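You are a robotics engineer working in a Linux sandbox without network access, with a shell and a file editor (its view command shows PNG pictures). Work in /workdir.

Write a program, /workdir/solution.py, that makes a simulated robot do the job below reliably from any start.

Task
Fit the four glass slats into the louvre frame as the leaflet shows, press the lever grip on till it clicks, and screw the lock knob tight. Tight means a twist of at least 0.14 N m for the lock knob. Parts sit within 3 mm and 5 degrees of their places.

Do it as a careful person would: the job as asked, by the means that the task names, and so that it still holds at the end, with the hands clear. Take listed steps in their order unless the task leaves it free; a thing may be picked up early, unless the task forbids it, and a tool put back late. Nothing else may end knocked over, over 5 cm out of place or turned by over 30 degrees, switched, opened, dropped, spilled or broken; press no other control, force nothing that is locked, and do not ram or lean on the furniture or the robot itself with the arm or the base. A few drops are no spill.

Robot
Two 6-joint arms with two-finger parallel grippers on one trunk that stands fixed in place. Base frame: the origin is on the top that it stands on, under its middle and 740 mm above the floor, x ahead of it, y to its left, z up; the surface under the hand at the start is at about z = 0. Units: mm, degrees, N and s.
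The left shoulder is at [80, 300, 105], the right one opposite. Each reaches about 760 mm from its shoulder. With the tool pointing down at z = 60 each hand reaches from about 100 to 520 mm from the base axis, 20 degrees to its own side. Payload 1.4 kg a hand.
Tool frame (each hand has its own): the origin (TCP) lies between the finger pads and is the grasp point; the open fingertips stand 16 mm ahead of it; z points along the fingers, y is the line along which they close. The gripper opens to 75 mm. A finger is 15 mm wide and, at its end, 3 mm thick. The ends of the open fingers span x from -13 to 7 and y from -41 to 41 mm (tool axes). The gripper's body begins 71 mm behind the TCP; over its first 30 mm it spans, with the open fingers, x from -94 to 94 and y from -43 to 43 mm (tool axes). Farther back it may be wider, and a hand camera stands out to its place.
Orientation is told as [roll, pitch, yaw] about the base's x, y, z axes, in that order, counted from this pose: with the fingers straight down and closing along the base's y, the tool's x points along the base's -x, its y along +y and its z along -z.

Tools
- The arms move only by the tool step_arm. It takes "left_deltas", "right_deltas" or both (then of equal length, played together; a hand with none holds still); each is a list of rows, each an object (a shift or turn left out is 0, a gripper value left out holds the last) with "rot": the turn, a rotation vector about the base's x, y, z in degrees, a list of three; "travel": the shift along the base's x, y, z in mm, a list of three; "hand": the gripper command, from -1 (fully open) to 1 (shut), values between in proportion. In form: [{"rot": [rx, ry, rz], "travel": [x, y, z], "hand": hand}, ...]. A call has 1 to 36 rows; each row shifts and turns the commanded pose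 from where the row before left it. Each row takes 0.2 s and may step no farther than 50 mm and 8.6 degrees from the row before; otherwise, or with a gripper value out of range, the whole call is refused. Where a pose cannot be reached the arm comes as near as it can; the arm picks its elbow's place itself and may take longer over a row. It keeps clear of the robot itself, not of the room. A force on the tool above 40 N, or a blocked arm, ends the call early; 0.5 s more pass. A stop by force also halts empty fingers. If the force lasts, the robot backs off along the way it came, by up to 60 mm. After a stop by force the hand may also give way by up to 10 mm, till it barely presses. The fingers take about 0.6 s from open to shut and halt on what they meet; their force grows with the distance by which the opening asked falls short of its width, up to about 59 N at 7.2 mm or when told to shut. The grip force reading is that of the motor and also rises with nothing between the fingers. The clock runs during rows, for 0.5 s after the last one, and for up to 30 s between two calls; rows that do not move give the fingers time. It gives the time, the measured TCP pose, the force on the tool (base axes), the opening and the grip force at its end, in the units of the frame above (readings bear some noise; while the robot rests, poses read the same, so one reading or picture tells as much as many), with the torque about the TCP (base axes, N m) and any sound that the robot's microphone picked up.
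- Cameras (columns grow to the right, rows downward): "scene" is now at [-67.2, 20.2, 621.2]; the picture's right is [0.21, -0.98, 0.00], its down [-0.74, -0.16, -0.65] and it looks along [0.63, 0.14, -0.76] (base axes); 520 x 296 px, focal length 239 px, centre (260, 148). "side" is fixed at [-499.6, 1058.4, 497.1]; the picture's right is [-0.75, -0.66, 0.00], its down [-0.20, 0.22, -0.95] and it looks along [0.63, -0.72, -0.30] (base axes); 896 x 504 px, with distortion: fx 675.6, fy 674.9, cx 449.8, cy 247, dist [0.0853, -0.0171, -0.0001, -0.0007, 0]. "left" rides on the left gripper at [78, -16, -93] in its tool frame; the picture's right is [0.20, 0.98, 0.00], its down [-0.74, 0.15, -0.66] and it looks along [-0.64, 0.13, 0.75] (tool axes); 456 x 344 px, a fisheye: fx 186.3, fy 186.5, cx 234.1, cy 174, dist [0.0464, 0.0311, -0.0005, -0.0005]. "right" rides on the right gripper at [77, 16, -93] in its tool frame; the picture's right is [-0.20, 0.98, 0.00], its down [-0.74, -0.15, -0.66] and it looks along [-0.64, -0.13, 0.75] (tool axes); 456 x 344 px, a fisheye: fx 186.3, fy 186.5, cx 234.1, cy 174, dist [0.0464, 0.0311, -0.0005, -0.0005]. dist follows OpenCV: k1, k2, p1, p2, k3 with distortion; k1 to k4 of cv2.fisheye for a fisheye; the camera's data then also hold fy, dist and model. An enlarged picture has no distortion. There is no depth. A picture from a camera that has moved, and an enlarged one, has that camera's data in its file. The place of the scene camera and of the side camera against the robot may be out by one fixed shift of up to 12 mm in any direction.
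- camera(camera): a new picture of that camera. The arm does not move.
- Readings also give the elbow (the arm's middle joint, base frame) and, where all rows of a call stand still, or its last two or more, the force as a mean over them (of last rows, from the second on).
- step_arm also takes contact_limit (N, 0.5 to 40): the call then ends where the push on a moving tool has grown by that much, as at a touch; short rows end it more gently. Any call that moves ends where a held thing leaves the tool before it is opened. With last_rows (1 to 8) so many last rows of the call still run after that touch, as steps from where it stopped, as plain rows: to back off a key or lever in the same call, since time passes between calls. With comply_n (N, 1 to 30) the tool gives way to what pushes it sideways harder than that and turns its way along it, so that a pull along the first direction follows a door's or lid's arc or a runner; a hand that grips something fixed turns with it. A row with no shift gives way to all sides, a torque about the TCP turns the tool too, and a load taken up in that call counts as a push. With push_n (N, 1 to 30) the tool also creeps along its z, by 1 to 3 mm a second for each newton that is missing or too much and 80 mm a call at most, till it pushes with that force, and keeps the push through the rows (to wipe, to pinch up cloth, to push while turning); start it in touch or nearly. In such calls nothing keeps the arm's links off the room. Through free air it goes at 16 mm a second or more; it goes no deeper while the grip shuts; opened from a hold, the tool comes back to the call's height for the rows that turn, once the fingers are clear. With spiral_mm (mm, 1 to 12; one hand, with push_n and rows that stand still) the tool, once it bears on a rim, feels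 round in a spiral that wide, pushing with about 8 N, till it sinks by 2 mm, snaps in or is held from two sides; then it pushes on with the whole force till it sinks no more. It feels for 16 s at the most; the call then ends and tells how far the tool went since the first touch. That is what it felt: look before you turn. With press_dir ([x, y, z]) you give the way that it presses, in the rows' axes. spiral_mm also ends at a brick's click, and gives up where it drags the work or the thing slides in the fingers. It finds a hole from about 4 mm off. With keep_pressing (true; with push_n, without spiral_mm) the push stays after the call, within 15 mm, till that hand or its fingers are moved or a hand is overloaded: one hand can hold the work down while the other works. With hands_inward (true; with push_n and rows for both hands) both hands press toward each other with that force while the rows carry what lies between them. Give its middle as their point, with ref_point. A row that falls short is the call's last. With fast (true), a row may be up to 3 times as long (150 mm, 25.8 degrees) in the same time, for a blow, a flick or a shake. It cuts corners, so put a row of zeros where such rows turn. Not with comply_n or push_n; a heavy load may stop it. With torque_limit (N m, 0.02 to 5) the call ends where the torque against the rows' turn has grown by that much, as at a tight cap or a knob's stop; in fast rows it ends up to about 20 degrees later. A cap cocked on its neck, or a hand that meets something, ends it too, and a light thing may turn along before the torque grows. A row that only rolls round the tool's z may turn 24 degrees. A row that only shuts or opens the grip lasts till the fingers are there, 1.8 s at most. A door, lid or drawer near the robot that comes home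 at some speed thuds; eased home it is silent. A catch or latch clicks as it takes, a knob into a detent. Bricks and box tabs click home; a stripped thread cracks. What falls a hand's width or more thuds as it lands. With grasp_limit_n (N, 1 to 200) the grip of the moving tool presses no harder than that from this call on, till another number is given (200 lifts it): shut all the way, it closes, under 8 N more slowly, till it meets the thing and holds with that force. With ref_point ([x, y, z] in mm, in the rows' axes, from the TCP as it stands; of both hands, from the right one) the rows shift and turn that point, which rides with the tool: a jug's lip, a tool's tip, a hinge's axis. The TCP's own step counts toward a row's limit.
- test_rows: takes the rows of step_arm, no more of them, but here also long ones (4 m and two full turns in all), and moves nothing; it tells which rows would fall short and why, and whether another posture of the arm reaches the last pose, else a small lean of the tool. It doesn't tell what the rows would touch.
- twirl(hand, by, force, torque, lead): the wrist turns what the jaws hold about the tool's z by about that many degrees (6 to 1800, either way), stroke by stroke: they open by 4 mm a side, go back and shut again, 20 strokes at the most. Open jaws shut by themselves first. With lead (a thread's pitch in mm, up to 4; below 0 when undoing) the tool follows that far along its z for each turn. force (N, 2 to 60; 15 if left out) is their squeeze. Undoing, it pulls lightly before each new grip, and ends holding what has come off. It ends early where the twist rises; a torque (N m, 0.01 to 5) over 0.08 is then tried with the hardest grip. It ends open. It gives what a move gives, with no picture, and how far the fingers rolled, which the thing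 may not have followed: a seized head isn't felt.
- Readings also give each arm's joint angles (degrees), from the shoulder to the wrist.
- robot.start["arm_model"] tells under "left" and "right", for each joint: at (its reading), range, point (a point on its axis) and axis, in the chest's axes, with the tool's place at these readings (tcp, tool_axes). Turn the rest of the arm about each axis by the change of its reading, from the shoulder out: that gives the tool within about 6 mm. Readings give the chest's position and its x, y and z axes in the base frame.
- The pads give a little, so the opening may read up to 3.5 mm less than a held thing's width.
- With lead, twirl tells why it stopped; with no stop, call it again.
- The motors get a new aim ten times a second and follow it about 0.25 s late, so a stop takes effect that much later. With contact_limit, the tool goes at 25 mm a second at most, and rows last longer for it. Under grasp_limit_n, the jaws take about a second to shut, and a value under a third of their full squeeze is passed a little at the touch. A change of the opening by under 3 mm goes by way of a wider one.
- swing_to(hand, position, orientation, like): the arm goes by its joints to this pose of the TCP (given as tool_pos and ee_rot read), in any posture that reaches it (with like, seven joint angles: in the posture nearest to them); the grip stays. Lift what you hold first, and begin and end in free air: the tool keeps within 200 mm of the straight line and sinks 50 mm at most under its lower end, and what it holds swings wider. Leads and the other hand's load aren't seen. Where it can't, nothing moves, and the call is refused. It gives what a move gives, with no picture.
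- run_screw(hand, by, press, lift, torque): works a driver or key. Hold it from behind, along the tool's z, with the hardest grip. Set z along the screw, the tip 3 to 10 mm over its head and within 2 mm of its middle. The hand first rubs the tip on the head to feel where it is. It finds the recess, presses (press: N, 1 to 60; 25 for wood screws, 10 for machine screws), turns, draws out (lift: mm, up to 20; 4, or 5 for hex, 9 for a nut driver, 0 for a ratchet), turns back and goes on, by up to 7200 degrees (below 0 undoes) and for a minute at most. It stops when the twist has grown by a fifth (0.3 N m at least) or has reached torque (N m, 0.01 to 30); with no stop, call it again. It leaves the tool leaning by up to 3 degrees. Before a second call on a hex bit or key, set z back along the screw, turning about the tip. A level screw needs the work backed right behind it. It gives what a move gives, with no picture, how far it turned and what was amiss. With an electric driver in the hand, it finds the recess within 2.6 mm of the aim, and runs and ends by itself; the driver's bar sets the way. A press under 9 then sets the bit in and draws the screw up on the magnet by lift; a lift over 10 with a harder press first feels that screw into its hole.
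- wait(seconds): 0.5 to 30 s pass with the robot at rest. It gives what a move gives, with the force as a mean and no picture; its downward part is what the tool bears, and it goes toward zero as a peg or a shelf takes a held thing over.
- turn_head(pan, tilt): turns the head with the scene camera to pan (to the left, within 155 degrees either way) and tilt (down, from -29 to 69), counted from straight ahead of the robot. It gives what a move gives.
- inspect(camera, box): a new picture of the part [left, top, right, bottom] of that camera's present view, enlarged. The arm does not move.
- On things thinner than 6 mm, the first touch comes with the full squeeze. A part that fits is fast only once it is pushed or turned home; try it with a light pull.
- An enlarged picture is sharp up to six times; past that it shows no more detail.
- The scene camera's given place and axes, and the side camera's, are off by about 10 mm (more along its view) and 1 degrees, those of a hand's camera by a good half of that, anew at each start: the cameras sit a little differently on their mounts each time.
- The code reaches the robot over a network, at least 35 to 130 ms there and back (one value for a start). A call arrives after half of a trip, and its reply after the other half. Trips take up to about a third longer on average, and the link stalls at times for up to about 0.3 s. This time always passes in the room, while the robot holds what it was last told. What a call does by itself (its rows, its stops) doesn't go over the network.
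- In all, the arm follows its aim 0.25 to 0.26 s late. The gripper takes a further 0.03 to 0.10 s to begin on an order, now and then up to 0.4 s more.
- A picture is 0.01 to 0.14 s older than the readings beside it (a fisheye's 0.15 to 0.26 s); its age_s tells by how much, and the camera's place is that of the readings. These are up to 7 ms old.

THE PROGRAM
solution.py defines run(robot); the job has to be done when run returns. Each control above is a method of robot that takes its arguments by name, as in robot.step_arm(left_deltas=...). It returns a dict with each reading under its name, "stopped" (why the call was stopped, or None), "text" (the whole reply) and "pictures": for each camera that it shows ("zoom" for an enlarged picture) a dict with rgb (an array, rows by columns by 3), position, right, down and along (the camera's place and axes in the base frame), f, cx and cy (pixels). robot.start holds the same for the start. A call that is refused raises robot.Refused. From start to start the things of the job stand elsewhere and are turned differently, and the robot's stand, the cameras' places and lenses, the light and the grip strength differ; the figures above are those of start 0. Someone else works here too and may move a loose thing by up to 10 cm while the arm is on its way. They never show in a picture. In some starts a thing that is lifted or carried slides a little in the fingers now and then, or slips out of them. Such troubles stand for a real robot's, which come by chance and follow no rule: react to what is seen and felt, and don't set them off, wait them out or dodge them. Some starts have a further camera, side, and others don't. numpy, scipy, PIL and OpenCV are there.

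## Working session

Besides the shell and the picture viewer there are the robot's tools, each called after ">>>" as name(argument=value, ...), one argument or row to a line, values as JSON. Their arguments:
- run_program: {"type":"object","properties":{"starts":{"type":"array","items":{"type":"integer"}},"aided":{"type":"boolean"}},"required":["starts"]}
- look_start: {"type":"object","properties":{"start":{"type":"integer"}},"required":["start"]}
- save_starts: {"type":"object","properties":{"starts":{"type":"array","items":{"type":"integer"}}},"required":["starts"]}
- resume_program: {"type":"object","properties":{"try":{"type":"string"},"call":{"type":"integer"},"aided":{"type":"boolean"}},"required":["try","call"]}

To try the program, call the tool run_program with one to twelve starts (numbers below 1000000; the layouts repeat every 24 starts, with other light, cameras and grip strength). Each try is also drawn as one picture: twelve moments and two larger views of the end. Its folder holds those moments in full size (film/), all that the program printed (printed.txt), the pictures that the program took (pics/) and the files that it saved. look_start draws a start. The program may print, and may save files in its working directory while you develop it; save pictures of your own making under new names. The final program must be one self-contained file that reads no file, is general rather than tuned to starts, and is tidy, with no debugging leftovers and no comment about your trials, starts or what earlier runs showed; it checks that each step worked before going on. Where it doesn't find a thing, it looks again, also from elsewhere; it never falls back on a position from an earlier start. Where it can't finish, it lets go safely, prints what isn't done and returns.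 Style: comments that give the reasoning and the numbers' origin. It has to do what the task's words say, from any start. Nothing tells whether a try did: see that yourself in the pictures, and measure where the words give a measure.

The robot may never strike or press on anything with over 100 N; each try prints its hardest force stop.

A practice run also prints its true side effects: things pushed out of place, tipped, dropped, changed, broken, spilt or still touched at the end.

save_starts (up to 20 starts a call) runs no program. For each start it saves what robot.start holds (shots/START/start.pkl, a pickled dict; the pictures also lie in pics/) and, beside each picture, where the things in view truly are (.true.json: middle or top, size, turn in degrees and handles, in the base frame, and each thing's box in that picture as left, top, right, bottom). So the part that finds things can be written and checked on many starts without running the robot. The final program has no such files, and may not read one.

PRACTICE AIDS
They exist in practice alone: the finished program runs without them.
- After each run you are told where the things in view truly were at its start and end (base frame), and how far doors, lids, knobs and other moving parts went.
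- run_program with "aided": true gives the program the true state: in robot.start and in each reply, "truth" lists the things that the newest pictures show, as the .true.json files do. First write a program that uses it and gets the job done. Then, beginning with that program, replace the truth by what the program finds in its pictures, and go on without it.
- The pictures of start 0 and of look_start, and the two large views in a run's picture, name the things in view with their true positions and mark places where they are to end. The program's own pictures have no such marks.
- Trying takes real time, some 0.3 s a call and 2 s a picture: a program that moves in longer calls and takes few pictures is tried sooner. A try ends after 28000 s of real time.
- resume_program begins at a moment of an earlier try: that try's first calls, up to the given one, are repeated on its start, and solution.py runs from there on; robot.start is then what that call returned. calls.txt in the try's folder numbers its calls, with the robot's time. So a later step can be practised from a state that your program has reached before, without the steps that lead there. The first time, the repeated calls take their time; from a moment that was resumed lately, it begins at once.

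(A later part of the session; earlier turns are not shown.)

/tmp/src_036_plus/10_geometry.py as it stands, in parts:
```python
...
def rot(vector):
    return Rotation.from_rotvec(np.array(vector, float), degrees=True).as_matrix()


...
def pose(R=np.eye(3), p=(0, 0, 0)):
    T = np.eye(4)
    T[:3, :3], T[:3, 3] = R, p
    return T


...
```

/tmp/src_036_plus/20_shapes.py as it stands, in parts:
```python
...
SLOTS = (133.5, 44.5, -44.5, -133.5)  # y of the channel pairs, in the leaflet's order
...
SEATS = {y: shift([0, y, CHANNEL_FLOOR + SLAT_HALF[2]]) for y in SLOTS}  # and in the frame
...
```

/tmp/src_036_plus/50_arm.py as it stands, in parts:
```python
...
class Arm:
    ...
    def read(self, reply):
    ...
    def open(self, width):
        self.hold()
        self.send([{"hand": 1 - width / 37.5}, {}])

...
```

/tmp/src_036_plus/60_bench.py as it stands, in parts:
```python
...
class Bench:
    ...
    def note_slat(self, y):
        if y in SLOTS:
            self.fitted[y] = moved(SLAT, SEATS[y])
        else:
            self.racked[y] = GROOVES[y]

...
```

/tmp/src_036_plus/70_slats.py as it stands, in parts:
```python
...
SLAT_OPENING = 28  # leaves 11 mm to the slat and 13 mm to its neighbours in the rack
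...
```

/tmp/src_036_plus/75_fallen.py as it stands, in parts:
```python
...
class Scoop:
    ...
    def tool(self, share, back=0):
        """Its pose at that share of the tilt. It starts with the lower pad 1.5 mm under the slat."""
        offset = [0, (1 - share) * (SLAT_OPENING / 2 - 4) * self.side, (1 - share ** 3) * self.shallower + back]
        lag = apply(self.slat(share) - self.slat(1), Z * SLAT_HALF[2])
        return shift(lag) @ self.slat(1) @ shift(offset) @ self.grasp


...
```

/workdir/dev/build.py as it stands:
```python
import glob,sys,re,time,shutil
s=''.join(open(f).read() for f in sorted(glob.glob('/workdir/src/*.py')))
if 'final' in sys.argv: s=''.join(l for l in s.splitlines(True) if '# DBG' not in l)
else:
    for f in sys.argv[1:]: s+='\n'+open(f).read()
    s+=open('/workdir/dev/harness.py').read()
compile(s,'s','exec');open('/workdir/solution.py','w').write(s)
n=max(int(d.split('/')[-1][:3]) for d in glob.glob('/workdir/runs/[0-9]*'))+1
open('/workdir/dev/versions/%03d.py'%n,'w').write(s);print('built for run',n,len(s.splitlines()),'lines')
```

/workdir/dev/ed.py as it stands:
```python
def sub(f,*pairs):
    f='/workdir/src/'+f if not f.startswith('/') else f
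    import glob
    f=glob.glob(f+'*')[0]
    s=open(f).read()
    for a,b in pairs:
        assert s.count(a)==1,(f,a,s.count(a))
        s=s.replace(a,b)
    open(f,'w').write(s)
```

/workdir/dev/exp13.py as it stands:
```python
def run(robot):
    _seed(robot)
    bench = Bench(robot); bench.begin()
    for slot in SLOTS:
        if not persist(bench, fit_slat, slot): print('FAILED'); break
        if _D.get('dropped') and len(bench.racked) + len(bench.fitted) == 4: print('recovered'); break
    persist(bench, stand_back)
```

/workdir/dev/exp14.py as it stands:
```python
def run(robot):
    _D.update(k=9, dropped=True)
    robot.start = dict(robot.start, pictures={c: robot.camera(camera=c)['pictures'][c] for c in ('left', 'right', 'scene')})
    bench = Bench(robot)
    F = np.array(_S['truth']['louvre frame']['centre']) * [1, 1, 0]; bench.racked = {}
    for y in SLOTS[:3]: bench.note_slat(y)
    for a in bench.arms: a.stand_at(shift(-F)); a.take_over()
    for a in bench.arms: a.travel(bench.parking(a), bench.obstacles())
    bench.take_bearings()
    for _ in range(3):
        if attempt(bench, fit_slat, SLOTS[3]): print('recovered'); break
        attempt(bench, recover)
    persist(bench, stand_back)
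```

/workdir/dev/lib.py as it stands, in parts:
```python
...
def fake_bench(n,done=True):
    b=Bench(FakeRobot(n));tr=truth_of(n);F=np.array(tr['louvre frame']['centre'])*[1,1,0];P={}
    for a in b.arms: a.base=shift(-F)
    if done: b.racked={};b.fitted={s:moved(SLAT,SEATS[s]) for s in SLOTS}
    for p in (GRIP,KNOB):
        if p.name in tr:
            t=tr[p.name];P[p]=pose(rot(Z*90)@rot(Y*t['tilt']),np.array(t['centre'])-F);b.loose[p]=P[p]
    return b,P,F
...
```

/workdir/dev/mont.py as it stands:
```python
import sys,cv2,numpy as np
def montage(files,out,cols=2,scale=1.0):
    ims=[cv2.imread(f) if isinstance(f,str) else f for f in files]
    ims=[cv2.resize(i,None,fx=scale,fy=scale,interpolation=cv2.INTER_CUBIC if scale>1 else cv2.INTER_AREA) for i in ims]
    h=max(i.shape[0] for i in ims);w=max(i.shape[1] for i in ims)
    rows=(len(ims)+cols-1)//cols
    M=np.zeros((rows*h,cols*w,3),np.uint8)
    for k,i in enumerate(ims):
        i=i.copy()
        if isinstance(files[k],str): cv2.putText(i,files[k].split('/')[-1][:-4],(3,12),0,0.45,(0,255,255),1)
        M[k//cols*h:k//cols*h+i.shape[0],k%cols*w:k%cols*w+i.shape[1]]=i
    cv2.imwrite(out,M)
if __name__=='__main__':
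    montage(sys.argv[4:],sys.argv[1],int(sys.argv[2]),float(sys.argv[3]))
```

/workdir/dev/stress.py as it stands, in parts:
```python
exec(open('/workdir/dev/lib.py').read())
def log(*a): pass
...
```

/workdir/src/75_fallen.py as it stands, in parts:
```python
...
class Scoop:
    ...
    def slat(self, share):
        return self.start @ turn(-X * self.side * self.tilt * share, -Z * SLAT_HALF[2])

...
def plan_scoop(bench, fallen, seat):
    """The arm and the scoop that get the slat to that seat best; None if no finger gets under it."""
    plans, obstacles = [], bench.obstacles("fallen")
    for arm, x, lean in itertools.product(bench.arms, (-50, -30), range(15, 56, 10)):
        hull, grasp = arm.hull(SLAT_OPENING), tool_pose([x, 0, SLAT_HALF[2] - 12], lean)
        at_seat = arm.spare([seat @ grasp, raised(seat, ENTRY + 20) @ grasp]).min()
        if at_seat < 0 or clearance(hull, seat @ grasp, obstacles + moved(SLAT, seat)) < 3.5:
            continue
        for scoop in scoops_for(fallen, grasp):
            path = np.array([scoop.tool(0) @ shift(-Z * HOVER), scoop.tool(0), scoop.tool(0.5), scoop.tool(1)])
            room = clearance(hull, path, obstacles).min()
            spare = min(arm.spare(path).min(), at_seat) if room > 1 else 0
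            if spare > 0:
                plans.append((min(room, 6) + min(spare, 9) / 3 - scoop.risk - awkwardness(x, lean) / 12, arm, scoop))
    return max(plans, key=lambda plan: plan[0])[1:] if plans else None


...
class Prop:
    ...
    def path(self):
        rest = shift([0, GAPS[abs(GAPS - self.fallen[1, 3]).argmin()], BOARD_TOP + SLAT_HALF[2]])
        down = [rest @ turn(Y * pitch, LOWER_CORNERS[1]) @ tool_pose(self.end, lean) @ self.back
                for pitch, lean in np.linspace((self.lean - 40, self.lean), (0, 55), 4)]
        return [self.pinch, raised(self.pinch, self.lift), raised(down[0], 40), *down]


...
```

```bash
cd /workdir && for d in $(ls -d runs/* | tail -3); do echo == $d; dev/g ${d#runs/} 'fallen\|prop\| scoop \|TROUBLE\|width\|TEXT' 30 130; done
```

```text
== runs/038_start183
30 fallen -250 1860.8 [15.8 -255.6 37.5] [16.1 -255.9 35.5] [0.0 0. -1. ] 1.0 309 ERR [-0.9 0.1 -1.4]
30 prop right -18 120 11.0 128.9 -0.7 [3.7 26.1 16.4 27.8 37.3 34.4 20.1] [0.5 71.6 127.2 101.5 90.8 50.2 -0.8]
39 width 8.2 [(array([28., -249., 43.]), 73, -97.0)]
40 width 4.4 [(array([5., -262., 98.]), 69, -149.0)]
43 width 4.4 [(array([118., -275., 133.]), 95, 91.0)]
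44 width 4.4 [(array([114., -277., 111.]), 94, 91.0)]
45 width 4.4 [(array([79., -276., 118.]), 108, 87.0)]
46 width 4.8 [(array([41., -274., 118.]), 128, 84.0)]
47 width 4.4 [(array([22., -266., 66.]), 177, 90.0)]
59 fallen -250 345.5 [18.4 -265.2 70.8] [18.1 -265.4 63.1] [-0. 1. 0.] 0.9 306 ERR [-1.9 -0.5 1.2]
59 scoop left 0.0 0 [-30. 0. 38.] 35.00
88 width 0.0 44.00
88 TROUBLE fit_slat Trouble('the fingers have not shut on the slat')
103 fallen -250 1835.2 [19.5 -245.7 50.0] [19.5 -244.4 49.3] [-0.0 0.6 -0.7] 0.9 230 ERR [-0.5 -1.4 1.3]
103 scoop left 50.0 18 [-30. 0. 38.] 35.00
119 width 0.0 44.30
119 TROUBLE fit_slat Trouble('the fingers have not shut on the slat')
134 fallen -250 1821.7 [19.9 -246.2 49.1] [19.7 -245.7 49.4] [-0.0 0.6 -0.7] 0.9 230 ERR [-0.2 -0.7 1.4]
134 scoop left 50.0 18 [-30. 0. 38.] 35.00
149 width 0.0 44.20
149 TROUBLE fit_slat Trouble('the fingers have not shut on the slat')
== runs/039_start178
29 fallen -250 1760.0 [2.0 -246.8 39.3] [2.2 -247.3 38.8] [0.0 0.0 1. ] 0.9 238 ERR [-0.8 0.6 1.9]
29 prop left 20 80 18.0 100.3 0.7 [14.7 14.7 14.7 24.8 34.1 34.4 27.7] [0.7 64.0 113.8 89.4 62.2 53.1 32.8 ]
40 TROUBLE fit_slat Trouble('the finger does not get under the slat')
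52 fallen -250 1739.4 [2.2 -247.1 38.4] [2.6 -247.1 38.5] [0.0 0.0 1. ] 0.9 226 ERR [-0.3 0.9 1.6]
52 prop left 24 80 18.0 100.3 1.0 [15.1 15.1 13.9 24.2 33.5 34.6 27.8 ] [1.3 67.1 114.1 92.4 65.7 54.4 32.8]
62 TROUBLE fit_slat Trouble('the finger does not get under the slat')
74 fallen -250 1756.8 [2.2 -246.9 39.2] [2.7 -247.4 38.6] [-0.0 -0.0 -1. ] 0.9 243 ERR [-0.3 0.6 1.7]
74 prop left 22 80 18.0 100.3 1.0 [15.0 15.0 14.3 24.4 33.7 34.5 27.7] [2.5 65.8 113.8 90.9 64. 54.4 32.8 ]
84 TROUBLE fit_slat Trouble('the finger does not get under the slat')
== runs/040_start181
30 fallen -250 1365.1 [15.3 -284.0 40.1] [16.4 -283.7 36.6] [-0.0 -0.0 -1. ] 0.9 216 ERR [0.4 0.3 -0.4]
30 prop right 10 90 18.0 100.3 -0.4 [3.4 18.1 23.7 33.0 41.5 27.2 12.2] [-0.1 45.1 115.2 97.7 68.9 51.7 23.1]
40 width 5.3 [(array([33., -284., 42.]), 90, 2.0)]
41 width 4.4 [(array([22., -285., 84.]), 91, 4.0)]
43 width 4.4 [(array([67., -292., 130.]), 54, -93.0)]
44 width 4.4 [(array([67., -293., 118.]), 55, -95.0)]
45 TEXT step_arm stopped in row 13 (right hand): the held thing left the tool; the commanded pose is now the measured one
46 TROUBLE fit_slat Trouble('the right arm stopped in row 13 (right hand): the held thing left the tool; the commanded pose is now
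62 fallen -250 2159.0 [67.2 -250.4 81.6] [67.3 -249.9 81.9] [-0.0 -0.6 0.7] 0.8 346 ERR [1.3 -0.9 -2. ]
62 TROUBLE fit_slat Trouble('no slat is in the rack, or lies where it can be picked up')
80 fallen -250 2277.3 [67.6 -250.4 84.0] [67.4 -250.0 83.1] [-0.0 -0.6 0.7] 0.8 364 ERR [1.5 -1. -0.9]
80 TROUBLE fit_slat Trouble('no slat is in the rack, or lies where it can be picked up')
```

```bash
cd /workdir && awk '$1>=59 && $1<=120' runs/038_start183/log.txt | grep -v 'bear' | sed 's/  */ /g; s/\(\.[0-9]\)[0-9]*\([] ]\)/\1\2/g; s/\[ /[/g; s/ [0-9]*s f[0-9]*//' | cut -c1-135
```

```text
59 look right [-0.3 0.5 -0.4 -0.0 0.0 0.1] 0.7 178 [0.5 0.5 0.6 0.1 0.1 0.0]
59 fallen -250 345.5 [18.4 -265.2 70.8] [18.1 -265.4 63.1] [-0. 1. 0.] 0.9 306 ERR [-1.9 -0.5 1.2]
59 scoop left 0.0 0 [-30. 0. 38.] 35.00
65 mount left [2.4 -5.6 2. -0.0 -0.2 -0.1] [0.9 0.8]
68 look left [-14.8 0.5 9.5 -3.7 -0.1 -1.5] 0.9 442 [0.4 0.5 0.2 0.0 0.0 0.0]
70 look left [-2.4 -0.2 -0.9 0.2 -0.2 -0.0] 0.7 211 [0.8 0.5 0.6 0.1 0.1 0.0]
72 look left [0.1 0.6 0.2 -0.3 0.4 -0.0] 0.9 374 [0.4 0.5 0.4 0.0 0.0 0.0]
75 creep [-37.3 -256.0 138.3] [-0.0 -1.7 3.2] [0.0 0.1 -0.9 0.5 -0.0 0.2] [0.2 -0.5 0.1]
76 creep [-37.3 -256.0 138.3] [0.4 -1.2 -1.4] [0.0 0.2 0.0 -0.3 0.0 -0.0] [-1. 0.8 -0.4]
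77 look left [0.4 -5.8 1.4 0.4 0.2 0.6] 0.8 218 [0.4 0.3 0.2 0.0 0.1 0.0]
78 creep [-31.1 -255.9 129.3] [1.7 0.8 -0.9] [-0.2 -0.1 0.4 -0.5 0.0 -0.4] [0.7 -0.9 -0.4]
79 creep [-31.1 -255.9 129.3] [1.3 0.6 -0.4] [-0.1 -0.1 0.2 -0.3 0.0 0.1] [0.4 0.9 -0.1]
80 creep [-31.1 -255.9 129.3] [0.3 1.2 -0.7] [-0.1 -0.1 0.3 -0.1 -0.0 -0.0] [0. 0.4 -0.4]
81 creep [-31.1 -255.9 129.3] [0.4 -0.1 -0.5 ] [-0.0 0.0 0.0 -0.1 -0.0 -0.2] [0. -0.5 -0.4]
82 creep [-11.7 -255.7 101.3] [-0.8 0.1 2.5] [0.1 -0.6 0.4 -0.3 0.1 -0.0] [1. -1.6 1.2]
82 scooping [(array([20., -243., 48.]), 128, 90.0)]
83 creep [-11.7 -257.7 101.3] [-0.6 0.3 0.3] [0.0 -0.3 0.4 -0.2 0.1 0.1] [-1.7 1.8 -1.3]
83 scooping [(array([20., -243., 48.]), 128, 90.0)]
84 creep [-11.7 -259.7 101.3] [-0.4 -1.8 0.1] [0.1 0.0 -0.1 -0.1 0.1 0.1] [0.1 1.1 0. ]
84 scooping [(array([20., -243., 48.]), 128, 90.0)]
85 creep [-11.7 -261.7 101.3] [0.1 0.6 -1.6] [-0.0 0.1 0.0 0.0 0.0 0.0] [0.5 0.7 -0.5]
85 scooping [(array([20., -243., 48.]), 128, 90.0)]
86 creep [-11.7 -263.7 101.3] [-0.7 0.3 -1.2] [0.0 -0.0 0.3 -0.1 0.1 0.0] [-0.4 -1.2 -0.9]
86 scooping [(array([20., -243., 48.]), 128, 90.0)]
87 creep [-11.7 -265.7 101.3] [0.7 -1.7 1.3] [0.0 0.1 -0.5 0.0 0.0 -0.0] [-0.4 0.6 -0.1]
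87 scooping [(array([20., -243., 48.]), 128, 90.0)]
88 width 0.0 44.00
88 TROUBLE fit_slat Trouble('the fingers have not shut on the slat')
91 creep [-12.5 -266.6 145.0] [-4.6 0.3 3.3 ] [0.4 -1.3 1.5 -0.5 -0. 0.6] [-0.2 2.9 -1.8]
97 look right [-1.1 -0.3 1.4 0.3 -0.1 0.1] 0.7 343 [0.4 0.4 0.2 0.0 0.0 0.0]
100 look right [0.9 0.1 -0.7 -0.0 0.2 -0.1] 0.6 235 [0.4 0.4 0.3 0.0 0.0 0.0]
103 look right [0.1 0.4 -0.5 -0.0 0.0 0.1] 0.7 166 [0.5 0.5 0.6 0.1 0.1 0.0]
103 fallen -250 1835.2 [19.5 -245.7 50.0] [19.5 -244.4 49.3] [-0.0 0.6 -0.7] 0.9 230 ERR [-0.5 -1.4 1.3]
103 scoop left 50.0 18 [-30. 0. 38.] 35.00
109 creep [-36.1 -212.9 123.1] [0.4 -1.1 1.1] [0.0 0.0 -0.2 -0.0 -0.0 0.2] [-0.3 0.7 -1.4]
110 look left [1.4 0.1 0.0 -0.0 -0.1 0.0] 0.8 248 [0.3 0.3 0.2 0.0 0.0 0.0]
111 creep [-29.8 -213.3 114.1] [-0.4 -0.8 1.7] [0.1 -0.2 -0.0 -0.0 0.2 -0.0] [-0.3 0.5 0.2]
112 creep [-29.8 -213.3 114.1] [0.8 -0.2 0.2] [-0.0 0. -0.0 -0.1 0.0 -0.0] [0.8 -0.2 0.8]
113 creep [-10.4 -214.5 86.2] [-0.7 0.1 2.7] [0.0 -0.4 0.1 0.0 0.0 0.0] [0.5 -1.1 0.5]
113 scooping [(array([20., -244., 48.]), 128, 90.0)]
114 creep [-10.3 -224.3 98.9 ] [1.5 3.6 -0.7] [-0.4 -0.4 0.7 -0.4 -0.0 -0.3] [1.2 -0.4 -0.1]
114 scooping [(array([20., -245., 48.]), 130, 90.0)]
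115 creep [-10.2 -236.1 108.4] [2.6 0.9 2.5] [-0.3 -0.3 0.0 -0.3 -0.0 -0.2] [1.4 -1.6 1.2]
115 scooping [(array([20., -245., 48.]), 130, 90.0)]
116 creep [-10.1 -249.7 113.7 ] [1.5 1.1 0.5] [-0.3 -0.1 0.1 -0.1 -0.2 0.1] [-0.2 0.5 0.1]
116 scooping [(array([20., -245., 48.]), 130, 90.0)]
117 creep [-10.0 -264.5 113.5] [0.9 0.2 -1.7] [-0.1 -0.0 0.5 -0.5 -0.0 0.0] [0.5 0.3 0.8]
117 scooping [(array([20., -245., 48.]), 130, 90.0)]
118 creep [-10.0 -280.2 107.0] [1.2 -4.4 1.1] [0.1 0.6 -1.2 0.1 0.0 0.3] [1.3 -1.2 1.5]
118 scooping [(array([20., -245., 48.]), 130, 90.0)]
119 width 0.0 44.30
119 TROUBLE fit_slat Trouble('the fingers have not shut on the slat')
```

```bash
cd /workdir && awk '$1>=29 && $1<=62' runs/039_start178/log.txt | grep -v 'bear' | sed 's/  */ /g; s/\(\.[0-9]\)[0-9]*\([] ]\)/\1\2/g; s/\[ /[/g; s/ [0-9]*s f[0-9]*//' | cut -c1-135; cat dev/pic.py; ls runs/039_start178/film
```

```text
29 look left [-0.0 0.2 -0.1 -0.0 0.0 0.0] 0.8 206 [0.5 0.4 0.5 0.1 0.1 0.1]
29 fallen -250 1760.0 [2.0 -246.8 39.3] [2.2 -247.3 38.8] [0.0 0.0 1. ] 0.9 238 ERR [-0.8 0.6 1.9]
29 prop left 20 80 18.0 100.3 0.7 [14.7 14.7 14.7 24.8 34.1 34.4 27.7] [0.7 64.0 113.8 89.4 62.2 53.1 32.8 ]
32 creep [-126.3 -273.2 69.0] [-0.6 1.0 -0.1] [-0.0 -0.3 0.1 0.0 -0.4 0.0] [0.7 0. -0.2]
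33 look left [-1.4 0.9 -2.5 0.0 -0.1 -0.0] 0.5 78 [0.4 1. 0.7 0.2 0.1 0.1]
33 look left [-1.1 1.4 -2.7 0.0 -0.1 -0.2] 0.5 79 [0.6 1.5 1.1 0.4 0.2 0.2]
34 look left [-1.3 0.9 -2.5 0.0 -0.1 -0.1 ] 0.6 79 [0.5 1.0 0.7 0.2 0.1 0.2]
34 look left [-1.0 1.1 -3.0 -0.0 -0.1 -0.3] 0.6 82 [0.7 1.7 1.2 0.4 0.2 0.3 ]
36 creep [-116.6 -271.5 64.1] [-1.0 -0.2 -0.5] [0.1 -0.1 0.1 -0.1 -0.3 0.0] [-1.2 0.1 -0.4]
37 creep [-116.6 -271.5 64.1] [-0.7 0.9 0.1] [0.0 -0.1 0.1 0.1 -0.1 -0.0] [-0.7 0.4 -1.5]
38 creep [-116.6 -271.5 64.1] [0.2 -0.2 -0.2] [-0.0 0.0 -0.0 -0.0 -0.0 0.0] [0. 0.3 0.6]
39 creep [-86.6 -266.3 49.1] [-11.0 -1.1 4.6] [1.9 -0.5 -0.3 3.2 -0.3 0.5] [-9.7 0.2 4.8]
40 creep [-126.3 -273.2 69.0] [0.7 -2.0 -0.8] [-0.0 -0.0 0.1 -1.1 -0.0 -0.7] [0.7 -0.6 -0.5]
40 TROUBLE fit_slat Trouble('the finger does not get under the slat')
43 creep [-125.4 -276.3 112. ] [0.9 -1.0 -8.0] [-0.1 1.2 0.3 -1.1 0.0 -0.0] [-0.8 -0.9 -1. ]
46 look left [0.6 0.2 -0.0 -0.1 0.0 0.1 ] 0.7 128 [0.8 0.5 0.4 0.1 0.1 0.1]
49 look left [-0.0 -0.3 0.0 0.1 -0.0 -0.0] 0.8 188 [0.6 0.4 0.4 0.1 0.1 0.1 ]
52 look left [-0.1 0.0 -0.1 0.0 0.0 -0. ] 0.8 208 [0.5 0.4 0.5 0.1 0.1 0.1]
52 fallen -250 1739.4 [2.2 -247.1 38.4] [2.6 -247.1 38.5] [0.0 0.0 1. ] 0.9 226 ERR [-0.3 0.9 1.6]
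52 prop left 24 80 18.0 100.3 1.0 [15.1 15.1 13.9 24.2 33.5 34.6 27.8 ] [1.3 67.1 114.1 92.4 65.7 54.4 32.8]
55 creep [-126.1 -275.1 69.4] [-0.9 -0.0 -0.2] [0.0 -0.1 -0.0 0.1 -0.4 0.0] [0.2 1.4 -0.2]
56 look left [-1.6 0.8 -2.6 0.0 -0.1 -0.0] 0.5 77 [0.4 0.9 0.6 0.2 0.1 0.1]
56 look left [-1.4 1.4 -2.9 0.1 -0.1 -0.2] 0.5 79 [0.6 1.3 1.0 0.3 0.2 0.2]
57 look left [-1.5 0.7 -2.7 0.0 -0.1 -0.0] 0.6 79 [0.5 1.0 0.7 0.2 0.1 0.2]
57 look left [-1.4 1.3 -3.0 0.0 -0.1 -0.3] 0.5 77 [0.6 1.4 1.1 0.3 0.2 0.2]
59 creep [-116.4 -273.6 64.5] [-1.8 -0.9 -0.4] [0.2 0.1 -0.4 0.6 -0.3 0.5] [-0.3 -0.5 0.6]
60 creep [-116.4 -273.6 64.5] [-0.1 0.5 -1.4 ] [-0.0 0.0 0.2 -0.2 -0.2 -0.1] [-0.6 0.6 0.4]
61 creep [-86.3 -268.9 49.3] [-11.8 -0.9 5.7] [2.1 -0.8 -0.1 3.1 -0.2 0.1] [-9.6 1.2 4.5]
62 creep [-126.1 -275.1 69.4] [0.3 0.4 -1.1] [-0.0 -0.1 0.4 -0.7 -0.0 -0.3] [-0.5 1.4 -0.7]
62 TROUBLE fit_slat Trouble('the finger does not get under the slat')
# pic.py RUN_start call call ... -> /tmp/a.png montage of the pictures of these calls
import sys, pickle, cv2, numpy as np
rec = pickle.load(open('/workdir/runs/%s/rec.pkl' % sys.argv[1], 'rb'))
ims = []
for c in sys.argv[2:]:
    for k, p in rec[int(c)][2]['pictures'].items():
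        if k in ('scene', 'side') and rec[int(c)][0] != 'camera': continue
        im = cv2.imdecode(p['rgb'], 1)[..., ::-1].copy()
        im = cv2.resize(im, None, fx=400 / im.shape[0], fy=400 / im.shape[0], interpolation=cv2.INTER_AREA)
        cv2.putText(im, c + k, (4, 14), 0, .5, (0, 255, 255), 1); ims.append(im)
rows, cur = [], []
for im in ims:
    if sum(i.shape[1] for i in cur) + im.shape[1] > 1500: rows.append(cur); cur = []
    cur.append(im)
rows.append(cur)
W = max(sum(i.shape[1] for i in r) for r in rows)
cv2.imwrite('/tmp/a.png', np.vstack([np.pad(np.hstack(r), ((0, 0), (0, W - sum(i.shape[1] for i in r)), (0, 0))) for r in rows]))
00_0s.png
01_32s.png
02_58s.png
03_96s.png
04_130s.png
05_173s.png
06_224s.png
07_285s.png
08_365s.png
09_461s.png
10_561s.png
11_664s.png
```

```bash
cd /workdir && cp src/75_fallen.py dev/75_with_prop.py.txt && cp /tmp/src_036_plus/75_fallen.py src/ && python3 - <<'EOF'
import sys; sys.path.insert(0,'dev')
from ed import sub
sub('75',('''        """Its pose at that share of the tilt. It starts with the lower pad 1.5 mm under the slat."""
        offset = [0, (1 - share) * (SLAT_OPENING / 2 - 4) * self.side, (1 - share ** 3) * self.shallower + back]
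''','''        """Its pose at that share of the tilt. The lower pad starts 1.5 mm under the slat, and soon bears on it."""
        aside = np.interp(share, (0, 0.2, 0.6, 1), (10, 18, 15, 0)) if self.tilt else 0
        offset = [0, aside * self.side, (1 - share ** 3) * self.shallower + back]
'''))
EOF
python3 dev/build.py dev/drop.py dev/exp14.py
```

```text
built for run 41 2041 lines
```

>>> resume_program(
  try="038_start183",
  call=251,
  aided=true,
)

```text
start 183: the program ran to its end; ended at 808 s after 77 calls; force stops 0; side effects: none; picture: runs/041_start183/film.png
truly, at the start (base frame, mm): glass slat middle [365.0, -60.0, 62.0], turned -90.0 degrees; glass slat middle [365.0, -103.0, 62.0], turned -90.0 degrees; glass slat middle [365.0, -146.0, 62.0], turned -90.0 degrees; glass slat middle [365.0, -189.0, 62.0], turned -90.0 degrees; lever grip middle [333.0, 445.0, 32.0], turned -125.0 degrees; lock knob middle [399.0, 548.0, 9.0], turned 23.0 degrees; louvre frame middle [365.0, 190.0, 68.0], turned -90.0 degrees; tambi press work board middle [425.0, 520.0, -235.0], turned 0.0 degrees; louvre work board middle [385.0, 140.0, 17.0], turned -90.0 degrees
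truly, at the end (base frame, mm): glass slat middle [365.0, 323.0, 72.0], turned -90.0 degrees; glass slat middle [364.0, 235.0, 72.0], turned -90.0 degrees; glass slat middle [364.0, 145.0, 72.0], turned -90.0 degrees; glass slat middle [366.0, 56.0, 72.0], turned 90.0 degrees; lever grip middle [333.0, 445.0, 32.0], turned -125.0 degrees; lock knob middle [399.0, 548.0, 9.0], turned 23.0 degrees; louvre frame middle [365.0, 190.0, 68.0], turned -90.0 degrees
recovered
```

>>> resume_program(
  try="036_start183",
  call=148,
  aided=true,
)

```text
start 183: the program ran to its end; ended at 564 s after 78 calls; force stops 0; side effects: none; picture: runs/042_start183/film.png
truly, at the start (base frame, mm): glass slat middle [365.0, -60.0, 62.0], turned -90.0 degrees; glass slat middle [365.0, -103.0, 62.0], turned -90.0 degrees; glass slat middle [365.0, -146.0, 62.0], turned -90.0 degrees; glass slat middle [365.0, -189.0, 62.0], turned -90.0 degrees; lever grip middle [333.0, 445.0, 32.0], turned -125.0 degrees; lock knob middle [399.0, 548.0, 9.0], turned 23.0 degrees; louvre frame middle [365.0, 190.0, 68.0], turned -90.0 degrees; tambi press work board middle [425.0, 520.0, -235.0], turned 0.0 degrees; louvre work board middle [385.0, 140.0, 17.0], turned -90.0 degrees
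truly, at the end (base frame, mm): glass slat middle [365.0, 323.0, 72.0], turned -90.0 degrees; glass slat middle [364.0, 235.0, 72.0], turned -90.0 degrees; glass slat middle [364.0, 145.0, 72.0], turned -90.0 degrees; glass slat middle [365.0, 57.0, 72.0], turned -90.0 degrees; lever grip middle [333.0, 445.0, 32.0], turned -125.0 degrees; lock knob middle [399.0, 548.0, 9.0], turned 23.0 degrees; louvre frame middle [365.0, 190.0, 68.0], turned -90.0 degrees
recovered
```

```bash
cd /workdir && for d in $(ls -d runs/* | tail -2); do echo == $d; dev/g ${d#runs/} 'fallen\|scoop\|TROUBLE\|width\|TEXT' 24 130; done; tail -2 runs/038_start183/calls.txt | cut -c1-80
```

```text
== runs/041_start183
30 fallen -250 1853.7 [18.6 -244.8 49.4] [18.6 -244.1 49.2] [-0. -0.6 0.7] 0.9 227 ERR [-1.3 -1.2 1.2]
30 scoop left 40.0 18 [-30. 0. 38.] 25.00
49 scooping [(array([20., -244., 48.]), 128, 90.0)]
50 scooping [(array([20., -244., 48.]), 128, 90.0)]
51 scooping [(array([20., -247., 48.]), 134, 90.0)]
52 scooping [(array([20., -251., 52.]), 141, 90.0)]
53 scooping [(array([20., -258., 57.]), 150, 90.0)]
54 scooping [(array([20., -260., 58.]), 154, 90.0)]
55 scooping [(array([20., -262., 59.]), 156, 90.0)]
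56 width 4.8 56.80
== runs/042_start183
30 fallen -250 1879.7 [15.5 -255.9 38.3] [16.0 -255.9 35.7] [-0.0 -0. 1. ] 1.0 309 ERR [-0.9 0. -1.2]
30 scoop right 50.0 18 [-30. 0. 38.] 45.00
37 scooping [(array([17., -256., 37.]), 90, -69.0)]
38 scooping [(array([17., -256., 37.]), 90, -77.0)]
39 scooping [(array([17., -254., 38.]), 83, -90.0)]
40 scooping [(array([16., -250., 40.]), 72, -89.0)]
41 scooping [(array([16., -245., 45.]), 61, -86.0)]
42 scooping [(array([16., -241., 50.]), 55, -87.0)]
43 scooping [(array([16., -237., 54.]), 47, -88.0)]
44 width 4.8 57.30
301 796.1 s step_arm
302 800.7 s step_arm
```

```bash
cd /workdir && cat > /tmp/flat2.py <<'EOF'
exec(open('/workdir/dev/lib.py').read())
from multiprocessing import Pool
def log(*a): pass
src=open('/workdir/src/75_fallen.py').read()
variants={'now':src,
 'x':src.replace('(-50, -30), range(15, 56, 10)','(-60, -45, -30, -10), range(15, 56, 10)'),
 'room0':src.replace('if room > 1 else','if room > -0.5 else'),
 'x+room':src.replace('(-50, -30), range(15, 56, 10)','(-60, -45, -30, -10), range(15, 56, 10)').replace('if room > 1 else','if room > -0.5 else'),
 'xx+room':src.replace('(-50, -30), range(15, 56, 10)','(-50, -30, -10, 15, 40), range(15, 56, 10)').replace('if room > 1 else','if room > -0.5 else')}
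def one(i):
    r=np.random.default_rng(i); n=[0,4,5,6,7,9,10,11,13,22][i%10]
    b,P,F=fake_bench(n,False); b.racked={}; b.loose={}
    for s in SLOTS[:3]: b.note_slat(s)
    yaw=r.normal(8,10); y=-248-1.6*abs(yaw)*0.5-r.exponential(20)
    T=pose(rot(Z*yaw)@rot(X*90),[r.normal(12,8),y,36.5]); out=[]
    for k,s in variants.items():
        exec(s,globals()); t=time.time(); out.append((plan_scoop(b,T,SEATS[SLOTS[3]]) is not None, time.time()-t))
    return F[1],out
with Pool(os.cpu_count()) as p: R=p.map(one,range(60))
A=np.array([r[1] for r in R]); Fy=np.array([r[0] for r in R])
print(list(variants), A.mean(0).T)
for f in np.unique(Fy): print(f, A[Fy==f,:,0].mean(0))
EOF
nproc; time python3 /tmp/flat2.py
```

```text
2
['now', 'x', 'room0', 'x+room', 'xx+room'] [[0.28 0.37 0.37 0.47 0.48]
 [1.26 2.34 1.33 2.41 2.34]]
90.0 [0.5  0.58 0.67 0.83 0.92]
140.0 [0.5  0.75 0.58 0.75 0.75]
190.0 [0.17 0.25 0.17 0.33 0.33]
240.0 [0.25 0.25 0.25 0.25 0.25]
290.0 [0.   0.   0.17 0.17 0.17]
real	5m11.798s
user	9m35.622s
sys	0m0.448s
```

```bash
cd /workdir && python3 - <<'EOF'
import sys; sys.path.insert(0,'dev')
from ed import sub
sub('75',('(-50, -30), range(15, 56, 10)','(-55, -45, -30, -15), range(15, 56, 10)'),('if room > 1 else','if room > 0 else'))
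EOF
python3 dev/build.py dev/drop.py dev/exp13.py
```

```text
built for run 43 2035 lines
```

>>> run_program(
  starts=[172,175,205,206,207,208,209,211,212,213,214,215],
  aided=true,
)

```text
start 172: the program ran to its end; ended at 181 s after 75 calls; force stops 0; side effects: none; picture: runs/043_start172/film.png
truly, at the start (base frame, mm): glass slat middle [315.0, 40.0, 62.0], turned -90.0 degrees; glass slat middle [315.0, -3.0, 62.0], turned -90.0 degrees; glass slat middle [315.0, -46.0, 62.0], turned -90.0 degrees; glass slat middle [315.0, -89.0, 62.0], turned -90.0 degrees; lever grip middle [195.0, 564.0, 32.0], turned 35.0 degrees; lock knob middle [338.0, 521.0, 21.0], turned -21.0 degrees; louvre frame middle [315.0, 290.0, 68.0], turned -90.0 degrees; louvre work board middle [335.0, 240.0, 17.0], turned -90.0 degrees; louvre leaflet middle [625.0, 259.0, 133.0], turned -89.0 degrees
truly, at the end (base frame, mm): glass slat middle [316.0, 423.0, 72.0], turned -90.0 degrees; glass slat middle [315.0, -3.0, 62.0], turned -90.0 degrees; glass slat middle [315.0, -46.0, 62.0], turned -90.0 degrees; glass slat middle [315.0, -89.0, 62.0], turned -90.0 degrees; lever grip middle [195.0, 564.0, 32.0], turned 35.0 degrees; lock knob middle [338.0, 521.0, 21.0], turned -21.0 degrees; louvre frame middle [315.0, 290.0, 68.0], turned -90.0 degrees; louvre work board middle [335.0, 240.0, 17.0], turned -90.0 degrees
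Trouble: dropped on purpose
recovered

start 175: the program ran to its end; ended at 179 s after 75 calls; force stops 0; side effects: none; picture: runs/043_start175/film.png
truly, at the start (base frame, mm): glass slat middle [315.0, -60.0, 62.0], turned -90.0 degrees; glass slat middle [315.0, -103.0, 62.0], turned -90.0 degrees; glass slat middle [315.0, -146.0, 62.0], turned -90.0 degrees; glass slat middle [315.0, -189.0, 62.0], turned -90.0 degrees; lever grip middle [398.0, 520.0, 10.0], turned -178.0 degrees; lock knob middle [424.0, 443.0, 21.0], turned -136.0 degrees; louvre frame middle [315.0, 190.0, 68.0], turned -90.0 degrees; louvre work board middle [335.0, 140.0, 17.0], turned -90.0 degrees; louvre leaflet middle [632.0, 114.0, 133.0], turned -90.0 degrees
truly, at the end (base frame, mm): glass slat middle [315.0, 324.0, 72.0], turned -90.0 degrees; glass slat middle [315.0, -103.0, 62.0], turned -90.0 degrees; glass slat middle [315.0, -146.0, 62.0], turned -90.0 degrees; glass slat middle [315.0, -189.0, 62.0], turned -90.0 degrees; lever grip middle [398.0, 520.0, 10.0], turned -178.0 degrees; lock knob middle [424.0, 443.0, 21.0], turned -136.0 degrees; louvre frame middle [315.0, 190.0, 68.0], turned -90.0 degrees
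Trouble: dropped on purpose
recovered

start 205: the program ran to its end; ended at 538 s after 220 calls; force stops 0; side effects: none; picture: runs/043_start205/film.png
truly, at the start (base frame, mm): glass slat middle [365.0, -110.0, 62.0], turned -90.0 degrees; glass slat middle [365.0, -153.0, 62.0], turned -90.0 degrees; glass slat middle [365.0, -196.0, 62.0], turned -90.0 degrees; glass slat middle [365.0, -239.0, 62.0], turned -90.0 degrees; lever grip middle [375.0, 431.0, 32.0], turned 16.0 degrees; lock knob middle [427.0, 468.0, 9.0], turned 74.0 degrees; press barrel middle [275.0, 500.0, -200.0], turned 0.0 degrees; press lid middle [165.0, 510.0, -229.0], turned 0.0 degrees; louvre frame middle [365.0, 140.0, 68.0], turned -90.0 degrees; louvre work board middle [385.0, 90.0, 17.0], turned -90.0 degrees; press stand middle [425.0, 460.0, -215.0], turned 0.0 degrees; tambi press work board middle [425.0, 470.0, -235.0], turned 0.0 degrees
truly, at the end (base frame, mm): glass slat middle [364.0, 273.0, 72.0], turned -90.0 degrees; glass slat middle [365.0, 184.0, 72.0], turned -90.0 degrees; glass slat middle [365.0, 95.0, 72.0], turned -90.0 degrees; glass slat middle [390.0, -100.0, 47.0], turned -90.0 degrees; lever grip middle [375.0, 431.0, 32.0], turned 16.0 degrees; lock knob middle [427.0, 468.0, 9.0], turned 74.0 degrees; press barrel middle [275.0, 500.0, -200.0], turned 0.0 degrees; press lid middle [165.0, 510.0, -229.0], turned 0.0 degrees
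Trouble: dropped on purpose
Trouble: no slat is in the rack, or lies where it can be picked up
Trouble: no slat is in the rack, or lies where it can be picked up
Trouble: no slat is in the rack, or lies where it can be picked up
Trouble: no slat is in the rack, or lies where it can be picked up
Trouble: no slat is in the rack, or lies where it can be picked up
FAILED

start 206: the program ran to its end; ended at 670 s after 257 calls; force stops 0; side effects: none; picture: runs/043_start206/film.png
truly, at the start (base frame, mm): glass slat middle [365.0, -160.0, 62.0], turned -90.0 degrees; glass slat middle [365.0, -203.0, 62.0], turned -90.0 degrees; glass slat middle [365.0, -246.0, 62.0], turned -90.0 degrees; glass slat middle [365.0, -290.0, 62.0], turned -90.0 degrees; lever grip middle [325.0, 325.0, 32.0], turned -33.0 degrees; lock knob middle [428.0, 444.0, 9.0], turned -34.0 degrees; louvre frame middle [365.0, 90.0, 68.0], turned -90.0 degrees; louvre work board middle [385.0, 40.0, 17.0], turned -90.0 degrees; louvre leaflet middle [676.0, 38.0, 133.0], turned -90.0 degrees
truly, at the end (base frame, mm): glass slat middle [364.0, 223.0, 72.0], turned -90.0 degrees; glass slat middle [366.0, 135.0, 72.0], turned -90.0 degrees; glass slat middle [365.0, -44.0, 72.0], turned -90.0 degrees; glass slat middle [366.0, 45.0, 72.0], turned -90.0 degrees; lever grip middle [325.0, 325.0, 32.0], turned -33.0 degrees; lock knob middle [428.0, 444.0, 9.0], turned -34.0 degrees
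Trouble: dropped on purpose
Trouble: the fingers have not shut on the slat
Trouble: the fingers have not shut on the slat
recovered

start 207: the program ran to its end; ended at 248 s after 100 calls; force stops 0; side effects: none; picture: runs/043_start207/film.png
truly, at the start (base frame, mm): glass slat middle [365.0, -60.0, 62.0], turned -90.0 degrees; glass slat middle [365.0, -103.0, 62.0], turned -90.0 degrees; glass slat middle [365.0, -146.0, 62.0], turned -90.0 degrees; glass slat middle [365.0, -189.0, 62.0], turned -90.0 degrees; lever grip middle [333.0, 445.0, 32.0], turned -125.0 degrees; lock knob middle [399.0, 548.0, 9.0], turned 23.0 degrees; louvre frame middle [365.0, 190.0, 68.0], turned -90.0 degrees; louvre work board middle [385.0, 140.0, 17.0], turned -90.0 degrees
truly, at the end (base frame, mm): glass slat middle [365.0, 323.0, 72.0], turned -90.0 degrees; glass slat middle [364.0, 234.0, 72.0], turned -90.0 degrees; glass slat middle [365.0, -146.0, 62.0], turned -90.0 degrees; glass slat middle [365.0, -189.0, 62.0], turned -90.0 degrees; lever grip middle [333.0, 445.0, 32.0], turned -125.0 degrees; lock knob middle [399.0, 548.0, 9.0], turned 23.0 degrees; louvre frame middle [365.0, 190.0, 68.0], turned -90.0 degrees
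Trouble: dropped on purpose
recovered

start 208: the program ran to its end; ended at 605 s after 253 calls; force stops 0; side effects: none; picture: runs/043_start208/film.png
truly, at the start (base frame, mm): glass slat middle [365.0, -60.0, 62.0], turned -90.0 degrees; glass slat middle [365.0, -103.0, 62.0], turned -90.0 degrees; glass slat middle [365.0, -146.0, 62.0], turned -90.0 degrees; glass slat middle [365.0, -189.0, 62.0], turned -90.0 degrees; lever grip middle [311.0, 522.0, 10.0], turned 2.0 degrees; lock knob middle [418.0, 544.0, 9.0], turned -7.0 degrees; louvre frame middle [365.0, 190.0, 68.0], turned -90.0 degrees; tambi press work board middle [425.0, 520.0, -235.0], turned 0.0 degrees; louvre work board middle [385.0, 140.0, 17.0], turned -90.0 degrees
truly, at the end (base frame, mm): glass slat middle [364.0, 323.0, 72.0], turned -90.0 degrees; glass slat middle [363.0, 235.0, 72.0], turned -90.0 degrees; glass slat middle [374.0, -52.0, 48.0], turned -90.0 degrees; glass slat middle [366.0, 145.0, 72.0], turned -90.0 degrees; lever grip middle [311.0, 522.0, 10.0], turned 2.0 degrees; lock knob middle [418.0, 544.0, 9.0], turned -7.0 degrees; louvre frame middle [365.0, 190.0, 68.0], turned -90.0 degrees
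Trouble: dropped on purpose
Trouble: no slat is in the rack, or lies where it can be picked up
Trouble: no slat is in the rack, or lies where it can be picked up
Trouble: no slat is in the rack, or lies where it can be picked up
Trouble: no slat is in the rack, or lies where it can be picked up
Trouble: no slat is in the rack, or lies where it can be picked up
Trouble: no slat is in the rack, or lies where it can be picked up
FAILED

start 209: the program ran to its end; ended at 415 s after 196 calls; force stops 0; side effects: none; picture: runs/043_start209/film.png
truly, at the start (base frame, mm): glass slat middle [315.0, -110.0, 62.0], turned -90.0 degrees; glass slat middle [315.0, -153.0, 62.0], turned -90.0 degrees; glass slat middle [315.0, -196.0, 62.0], turned -90.0 degrees; glass slat middle [315.0, -239.0, 62.0], turned -90.0 degrees; lever grip middle [295.0, 413.0, 32.0], turned 117.0 degrees; lock knob middle [419.0, 444.0, 21.0], turned -139.0 degrees; louvre frame middle [315.0, 140.0, 68.0], turned -90.0 degrees; louvre work board middle [335.0, 90.0, 17.0], turned -90.0 degrees; louvre leaflet middle [627.0, 62.0, 133.0], turned -92.0 degrees
truly, at the end (base frame, mm): glass slat middle [347.0, 18.0, 72.0], turned -174.0 degrees; glass slat middle [315.0, 274.0, 72.0], turned -90.0 degrees; glass slat middle [315.0, -196.0, 62.0], turned -90.0 degrees; glass slat middle [315.0, -239.0, 62.0], turned -90.0 degrees; lever grip middle [295.0, 413.0, 32.0], turned 117.0 degrees; lock knob middle [419.0, 444.0, 21.0], turned -138.0 degrees; louvre frame middle [315.0, 140.0, 68.0], turned -90.0 degrees
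Trouble: dropped on purpose
Trouble: no arm reaches both the slat and its channels
Trouble: no arm reaches both the slat and its channels
Trouble: no arm reaches both the slat and its channels
Trouble: no arm reaches both the slat and its channels
Trouble: no arm reaches both the slat and its channels
Trouble: no arm reaches both the slat and its channels
FAILED

start 211: the program ran to its end; ended at 610 s after 263 calls; force stops 0; side effects: none; picture: runs/043_start211/film.png
truly, at the start (base frame, mm): glass slat middle [365.0, -110.0, 62.0], turned -90.0 degrees; glass slat middle [365.0, -153.0, 62.0], turned -90.0 degrees; glass slat middle [365.0, -196.0, 62.0], turned -90.0 degrees; glass slat middle [365.0, -239.0, 62.0], turned -90.0 degrees; lever grip middle [268.0, 362.0, 32.0], turned 103.0 degrees; lock knob middle [243.0, 439.0, 21.0], turned -162.0 degrees; louvre frame middle [365.0, 140.0, 68.0], turned -90.0 degrees; louvre work board middle [385.0, 90.0, 17.0], turned -90.0 degrees; louvre leaflet middle [673.0, 89.0, 133.0], turned -89.0 degrees; press barrel middle [275.0, 500.0, -200.0], turned 0.0 degrees; tambi press work board middle [425.0, 470.0, -235.0], turned 0.0 degrees
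truly, at the end (base frame, mm): glass slat middle [365.0, 273.0, 72.0], turned -90.0 degrees; glass slat middle [387.0, -6.0, 98.0], turned -92.0 degrees; glass slat middle [365.0, 184.0, 72.0], turned -90.0 degrees; glass slat middle [364.0, 95.0, 72.0], turned -90.0 degrees; lever grip middle [268.0, 362.0, 32.0], turned 103.0 degrees; lock knob middle [243.0, 439.0, 21.0], turned -162.0 degrees; press barrel middle [275.0, 500.0, -200.0], turned 0.0 degrees; press lid middle [165.0, 510.0, -229.0], turned 0.0 degrees
Trouble: dropped on purpose
Trouble: no slat is in the rack, or lies where it can be picked up
Trouble: no slat is in the rack, or lies where it can be picked up
Trouble: no slat is in the rack, or lies where it can be picked up
Trouble: no slat is in the rack, or lies where it can be picked up
Trouble: no slat is in the rack, or lies where it can be picked up
Trouble: no slat is in the rack, or lies where it can be picked up
FAILED

start 212: the program ran to its end; ended at 324 s after 138 calls; force stops 0; side effects: none; picture: runs/043_start212/film.png
truly, at the start (base frame, mm): glass slat middle [365.0, -60.0, 62.0], turned -90.0 degrees; glass slat middle [365.0, -103.0, 62.0], turned -90.0 degrees; glass slat middle [365.0, -146.0, 62.0], turned -90.0 degrees; glass slat middle [365.0, -189.0, 62.0], turned -90.0 degrees; lever grip middle [308.0, 446.0, 32.0], turned 10.0 degrees; lock knob middle [433.0, 520.0, 9.0], turned 179.0 degrees; louvre frame middle [365.0, 190.0, 68.0], turned -90.0 degrees; louvre work board middle [385.0, 140.0, 17.0], turned -90.0 degrees
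truly, at the end (base frame, mm): glass slat middle [364.0, 324.0, 72.0], turned -90.0 degrees; glass slat middle [365.0, -103.0, 62.0], turned -90.0 degrees; glass slat middle [365.0, -146.0, 62.0], turned -90.0 degrees; glass slat middle [365.0, -189.0, 62.0], turned -90.0 degrees; lever grip middle [308.0, 446.0, 32.0], turned 10.0 degrees; lock knob middle [433.0, 520.0, 9.0], turned 179.0 degrees; louvre frame middle [365.0, 190.0, 68.0], turned -90.0 degrees
Trouble: dropped on purpose
Trouble: the fingers have not shut on the slat
recovered

start 213: the program ran to its end; ended at 659 s after 255 calls; force stops 0; side effects: none; picture: runs/043_start213/film.png
truly, at the start (base frame, mm): glass slat middle [365.0, -60.0, 62.0], turned -90.0 degrees; glass slat middle [365.0, -103.0, 62.0], turned -90.0 degrees; glass slat middle [365.0, -146.0, 62.0], turned -90.0 degrees; glass slat middle [365.0, -189.0, 62.0], turned -90.0 degrees; lever grip middle [259.0, 412.0, 32.0], turned -108.0 degrees; lock knob middle [388.0, 523.0, 9.0], turned -123.0 degrees; louvre frame middle [365.0, 190.0, 68.0], turned -90.0 degrees; louvre work board middle [385.0, 140.0, 17.0], turned -90.0 degrees
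truly, at the end (base frame, mm): glass slat middle [367.0, 323.0, 72.0], turned -90.0 degrees; glass slat middle [364.0, 235.0, 72.0], turned -90.0 degrees; glass slat middle [364.0, 146.0, 72.0], turned -90.0 degrees; glass slat middle [364.0, 57.0, 72.0], turned -90.0 degrees; lever grip middle [259.0, 412.0, 32.0], turned -108.0 degrees; lock knob middle [388.0, 523.0, 9.0], turned -123.0 degrees; louvre frame middle [365.0, 190.0, 68.0], turned -90.0 degrees
Trouble: dropped on purpose
recovered

start 214: the program ran to its end; ended at 545 s after 218 calls; force stops 0; side effects: none; picture: runs/043_start214/film.png
truly, at the start (base frame, mm): glass slat middle [365.0, -10.0, 62.0], turned -90.0 degrees; glass slat middle [365.0, -53.0, 62.0], turned -90.0 degrees; glass slat middle [365.0, -96.0, 62.0], turned -90.0 degrees; glass slat middle [365.0, -139.0, 62.0], turned -90.0 degrees; lever grip middle [253.0, 529.0, 32.0], turned -167.0 degrees; lock knob middle [379.0, 580.0, 9.0], turned -156.0 degrees; louvre frame middle [365.0, 240.0, 68.0], turned -90.0 degrees; louvre work board middle [385.0, 190.0, 17.0], turned -90.0 degrees; louvre leaflet middle [670.0, 167.0, 133.0], turned -90.0 degrees; press stand middle [425.0, 560.0, -215.0], turned 0.0 degrees
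truly, at the end (base frame, mm): glass slat middle [366.0, 374.0, 72.0], turned -90.0 degrees; glass slat middle [364.0, 285.0, 72.0], turned -90.0 degrees; glass slat middle [364.0, 196.0, 72.0], turned -90.0 degrees; glass slat middle [381.0, 0.0, 47.0], turned -90.0 degrees; lever grip middle [253.0, 529.0, 32.0], turned -167.0 degrees; lock knob middle [379.0, 580.0, 9.0], turned -156.0 degrees; louvre frame middle [365.0, 240.0, 68.0], turned -90.0 degrees; press barrel middle [275.0, 600.0, -200.0], turned 0.0 degrees; press lid middle [165.0, 610.0, -229.0], turned 0.0 degrees; louvre work board middle [385.0, 190.0, 17.0], turned -90.0 degrees
Trouble: dropped on purpose
Trouble: no slat is in the rack, or lies where it can be picked up
Trouble: no slat is in the rack, or lies where it can be picked up
Trouble: no slat is in the rack, or lies where it can be picked up
Trouble: no slat is in the rack, or lies where it can be picked up
Trouble: no slat is in the rack, or lies where it can be picked up
FAILED

start 215: the program ran to its end; ended at 556 s after 245 calls; force stops 0; side effects: none; picture: runs/043_start215/film.png
truly, at the start (base frame, mm): glass slat middle [365.0, -60.0, 62.0], turned -90.0 degrees; glass slat middle [365.0, -103.0, 62.0], turned -90.0 degrees; glass slat middle [365.0, -146.0, 62.0], turned -90.0 degrees; glass slat middle [365.0, -189.0, 62.0], turned -90.0 degrees; lever grip middle [380.0, 512.0, 20.0], turned -112.0 degrees; lock knob middle [363.0, 426.0, 21.0], turned -152.0 degrees; louvre frame middle [365.0, 190.0, 68.0], turned -90.0 degrees; louvre work board middle [385.0, 140.0, 17.0], turned -90.0 degrees; louvre leaflet middle [679.0, 160.0, 133.0], turned -89.0 degrees; press stand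 middle [425.0, 510.0, -215.0], turned 0.0 degrees; press barrel middle [275.0, 550.0, -200.0], turned 0.0 degrees; tambi press work board middle [425.0, 520.0, -235.0], turned 0.0 degrees
truly, at the end (base frame, mm): glass slat middle [364.0, 324.0, 72.0], turned -90.0 degrees; glass slat middle [364.0, 235.0, 72.0], turned -90.0 degrees; glass slat middle [388.0, 67.0, 68.0], turned 172.0 degrees; glass slat middle [365.0, 146.0, 72.0], turned -90.0 degrees; lever grip middle [380.0, 512.0, 20.0], turned -112.0 degrees; lock knob middle [363.0, 426.0, 21.0], turned -152.0 degrees; press barrel middle [275.0, 550.0, -200.0], turned 0.0 degrees; press lid middle [165.0, 560.0, -229.0], turned 0.0 degrees; louvre frame middle [365.0, 190.0, 68.0], turned -90.0 degrees
Trouble: dropped on purpose
Trouble: no slat is in the rack, or lies where it can be picked up
Trouble: no slat is in the rack, or lies where it can be picked up
Trouble: no slat is in the rack, or lies where it can be picked up
Trouble: no slat is in the rack, or lies where it can be picked up
Trouble: no slat is in the rack, or lies where it can be picked up
Trouble: no slat is in the rack, or lies where it can be picked up
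FAILED
```

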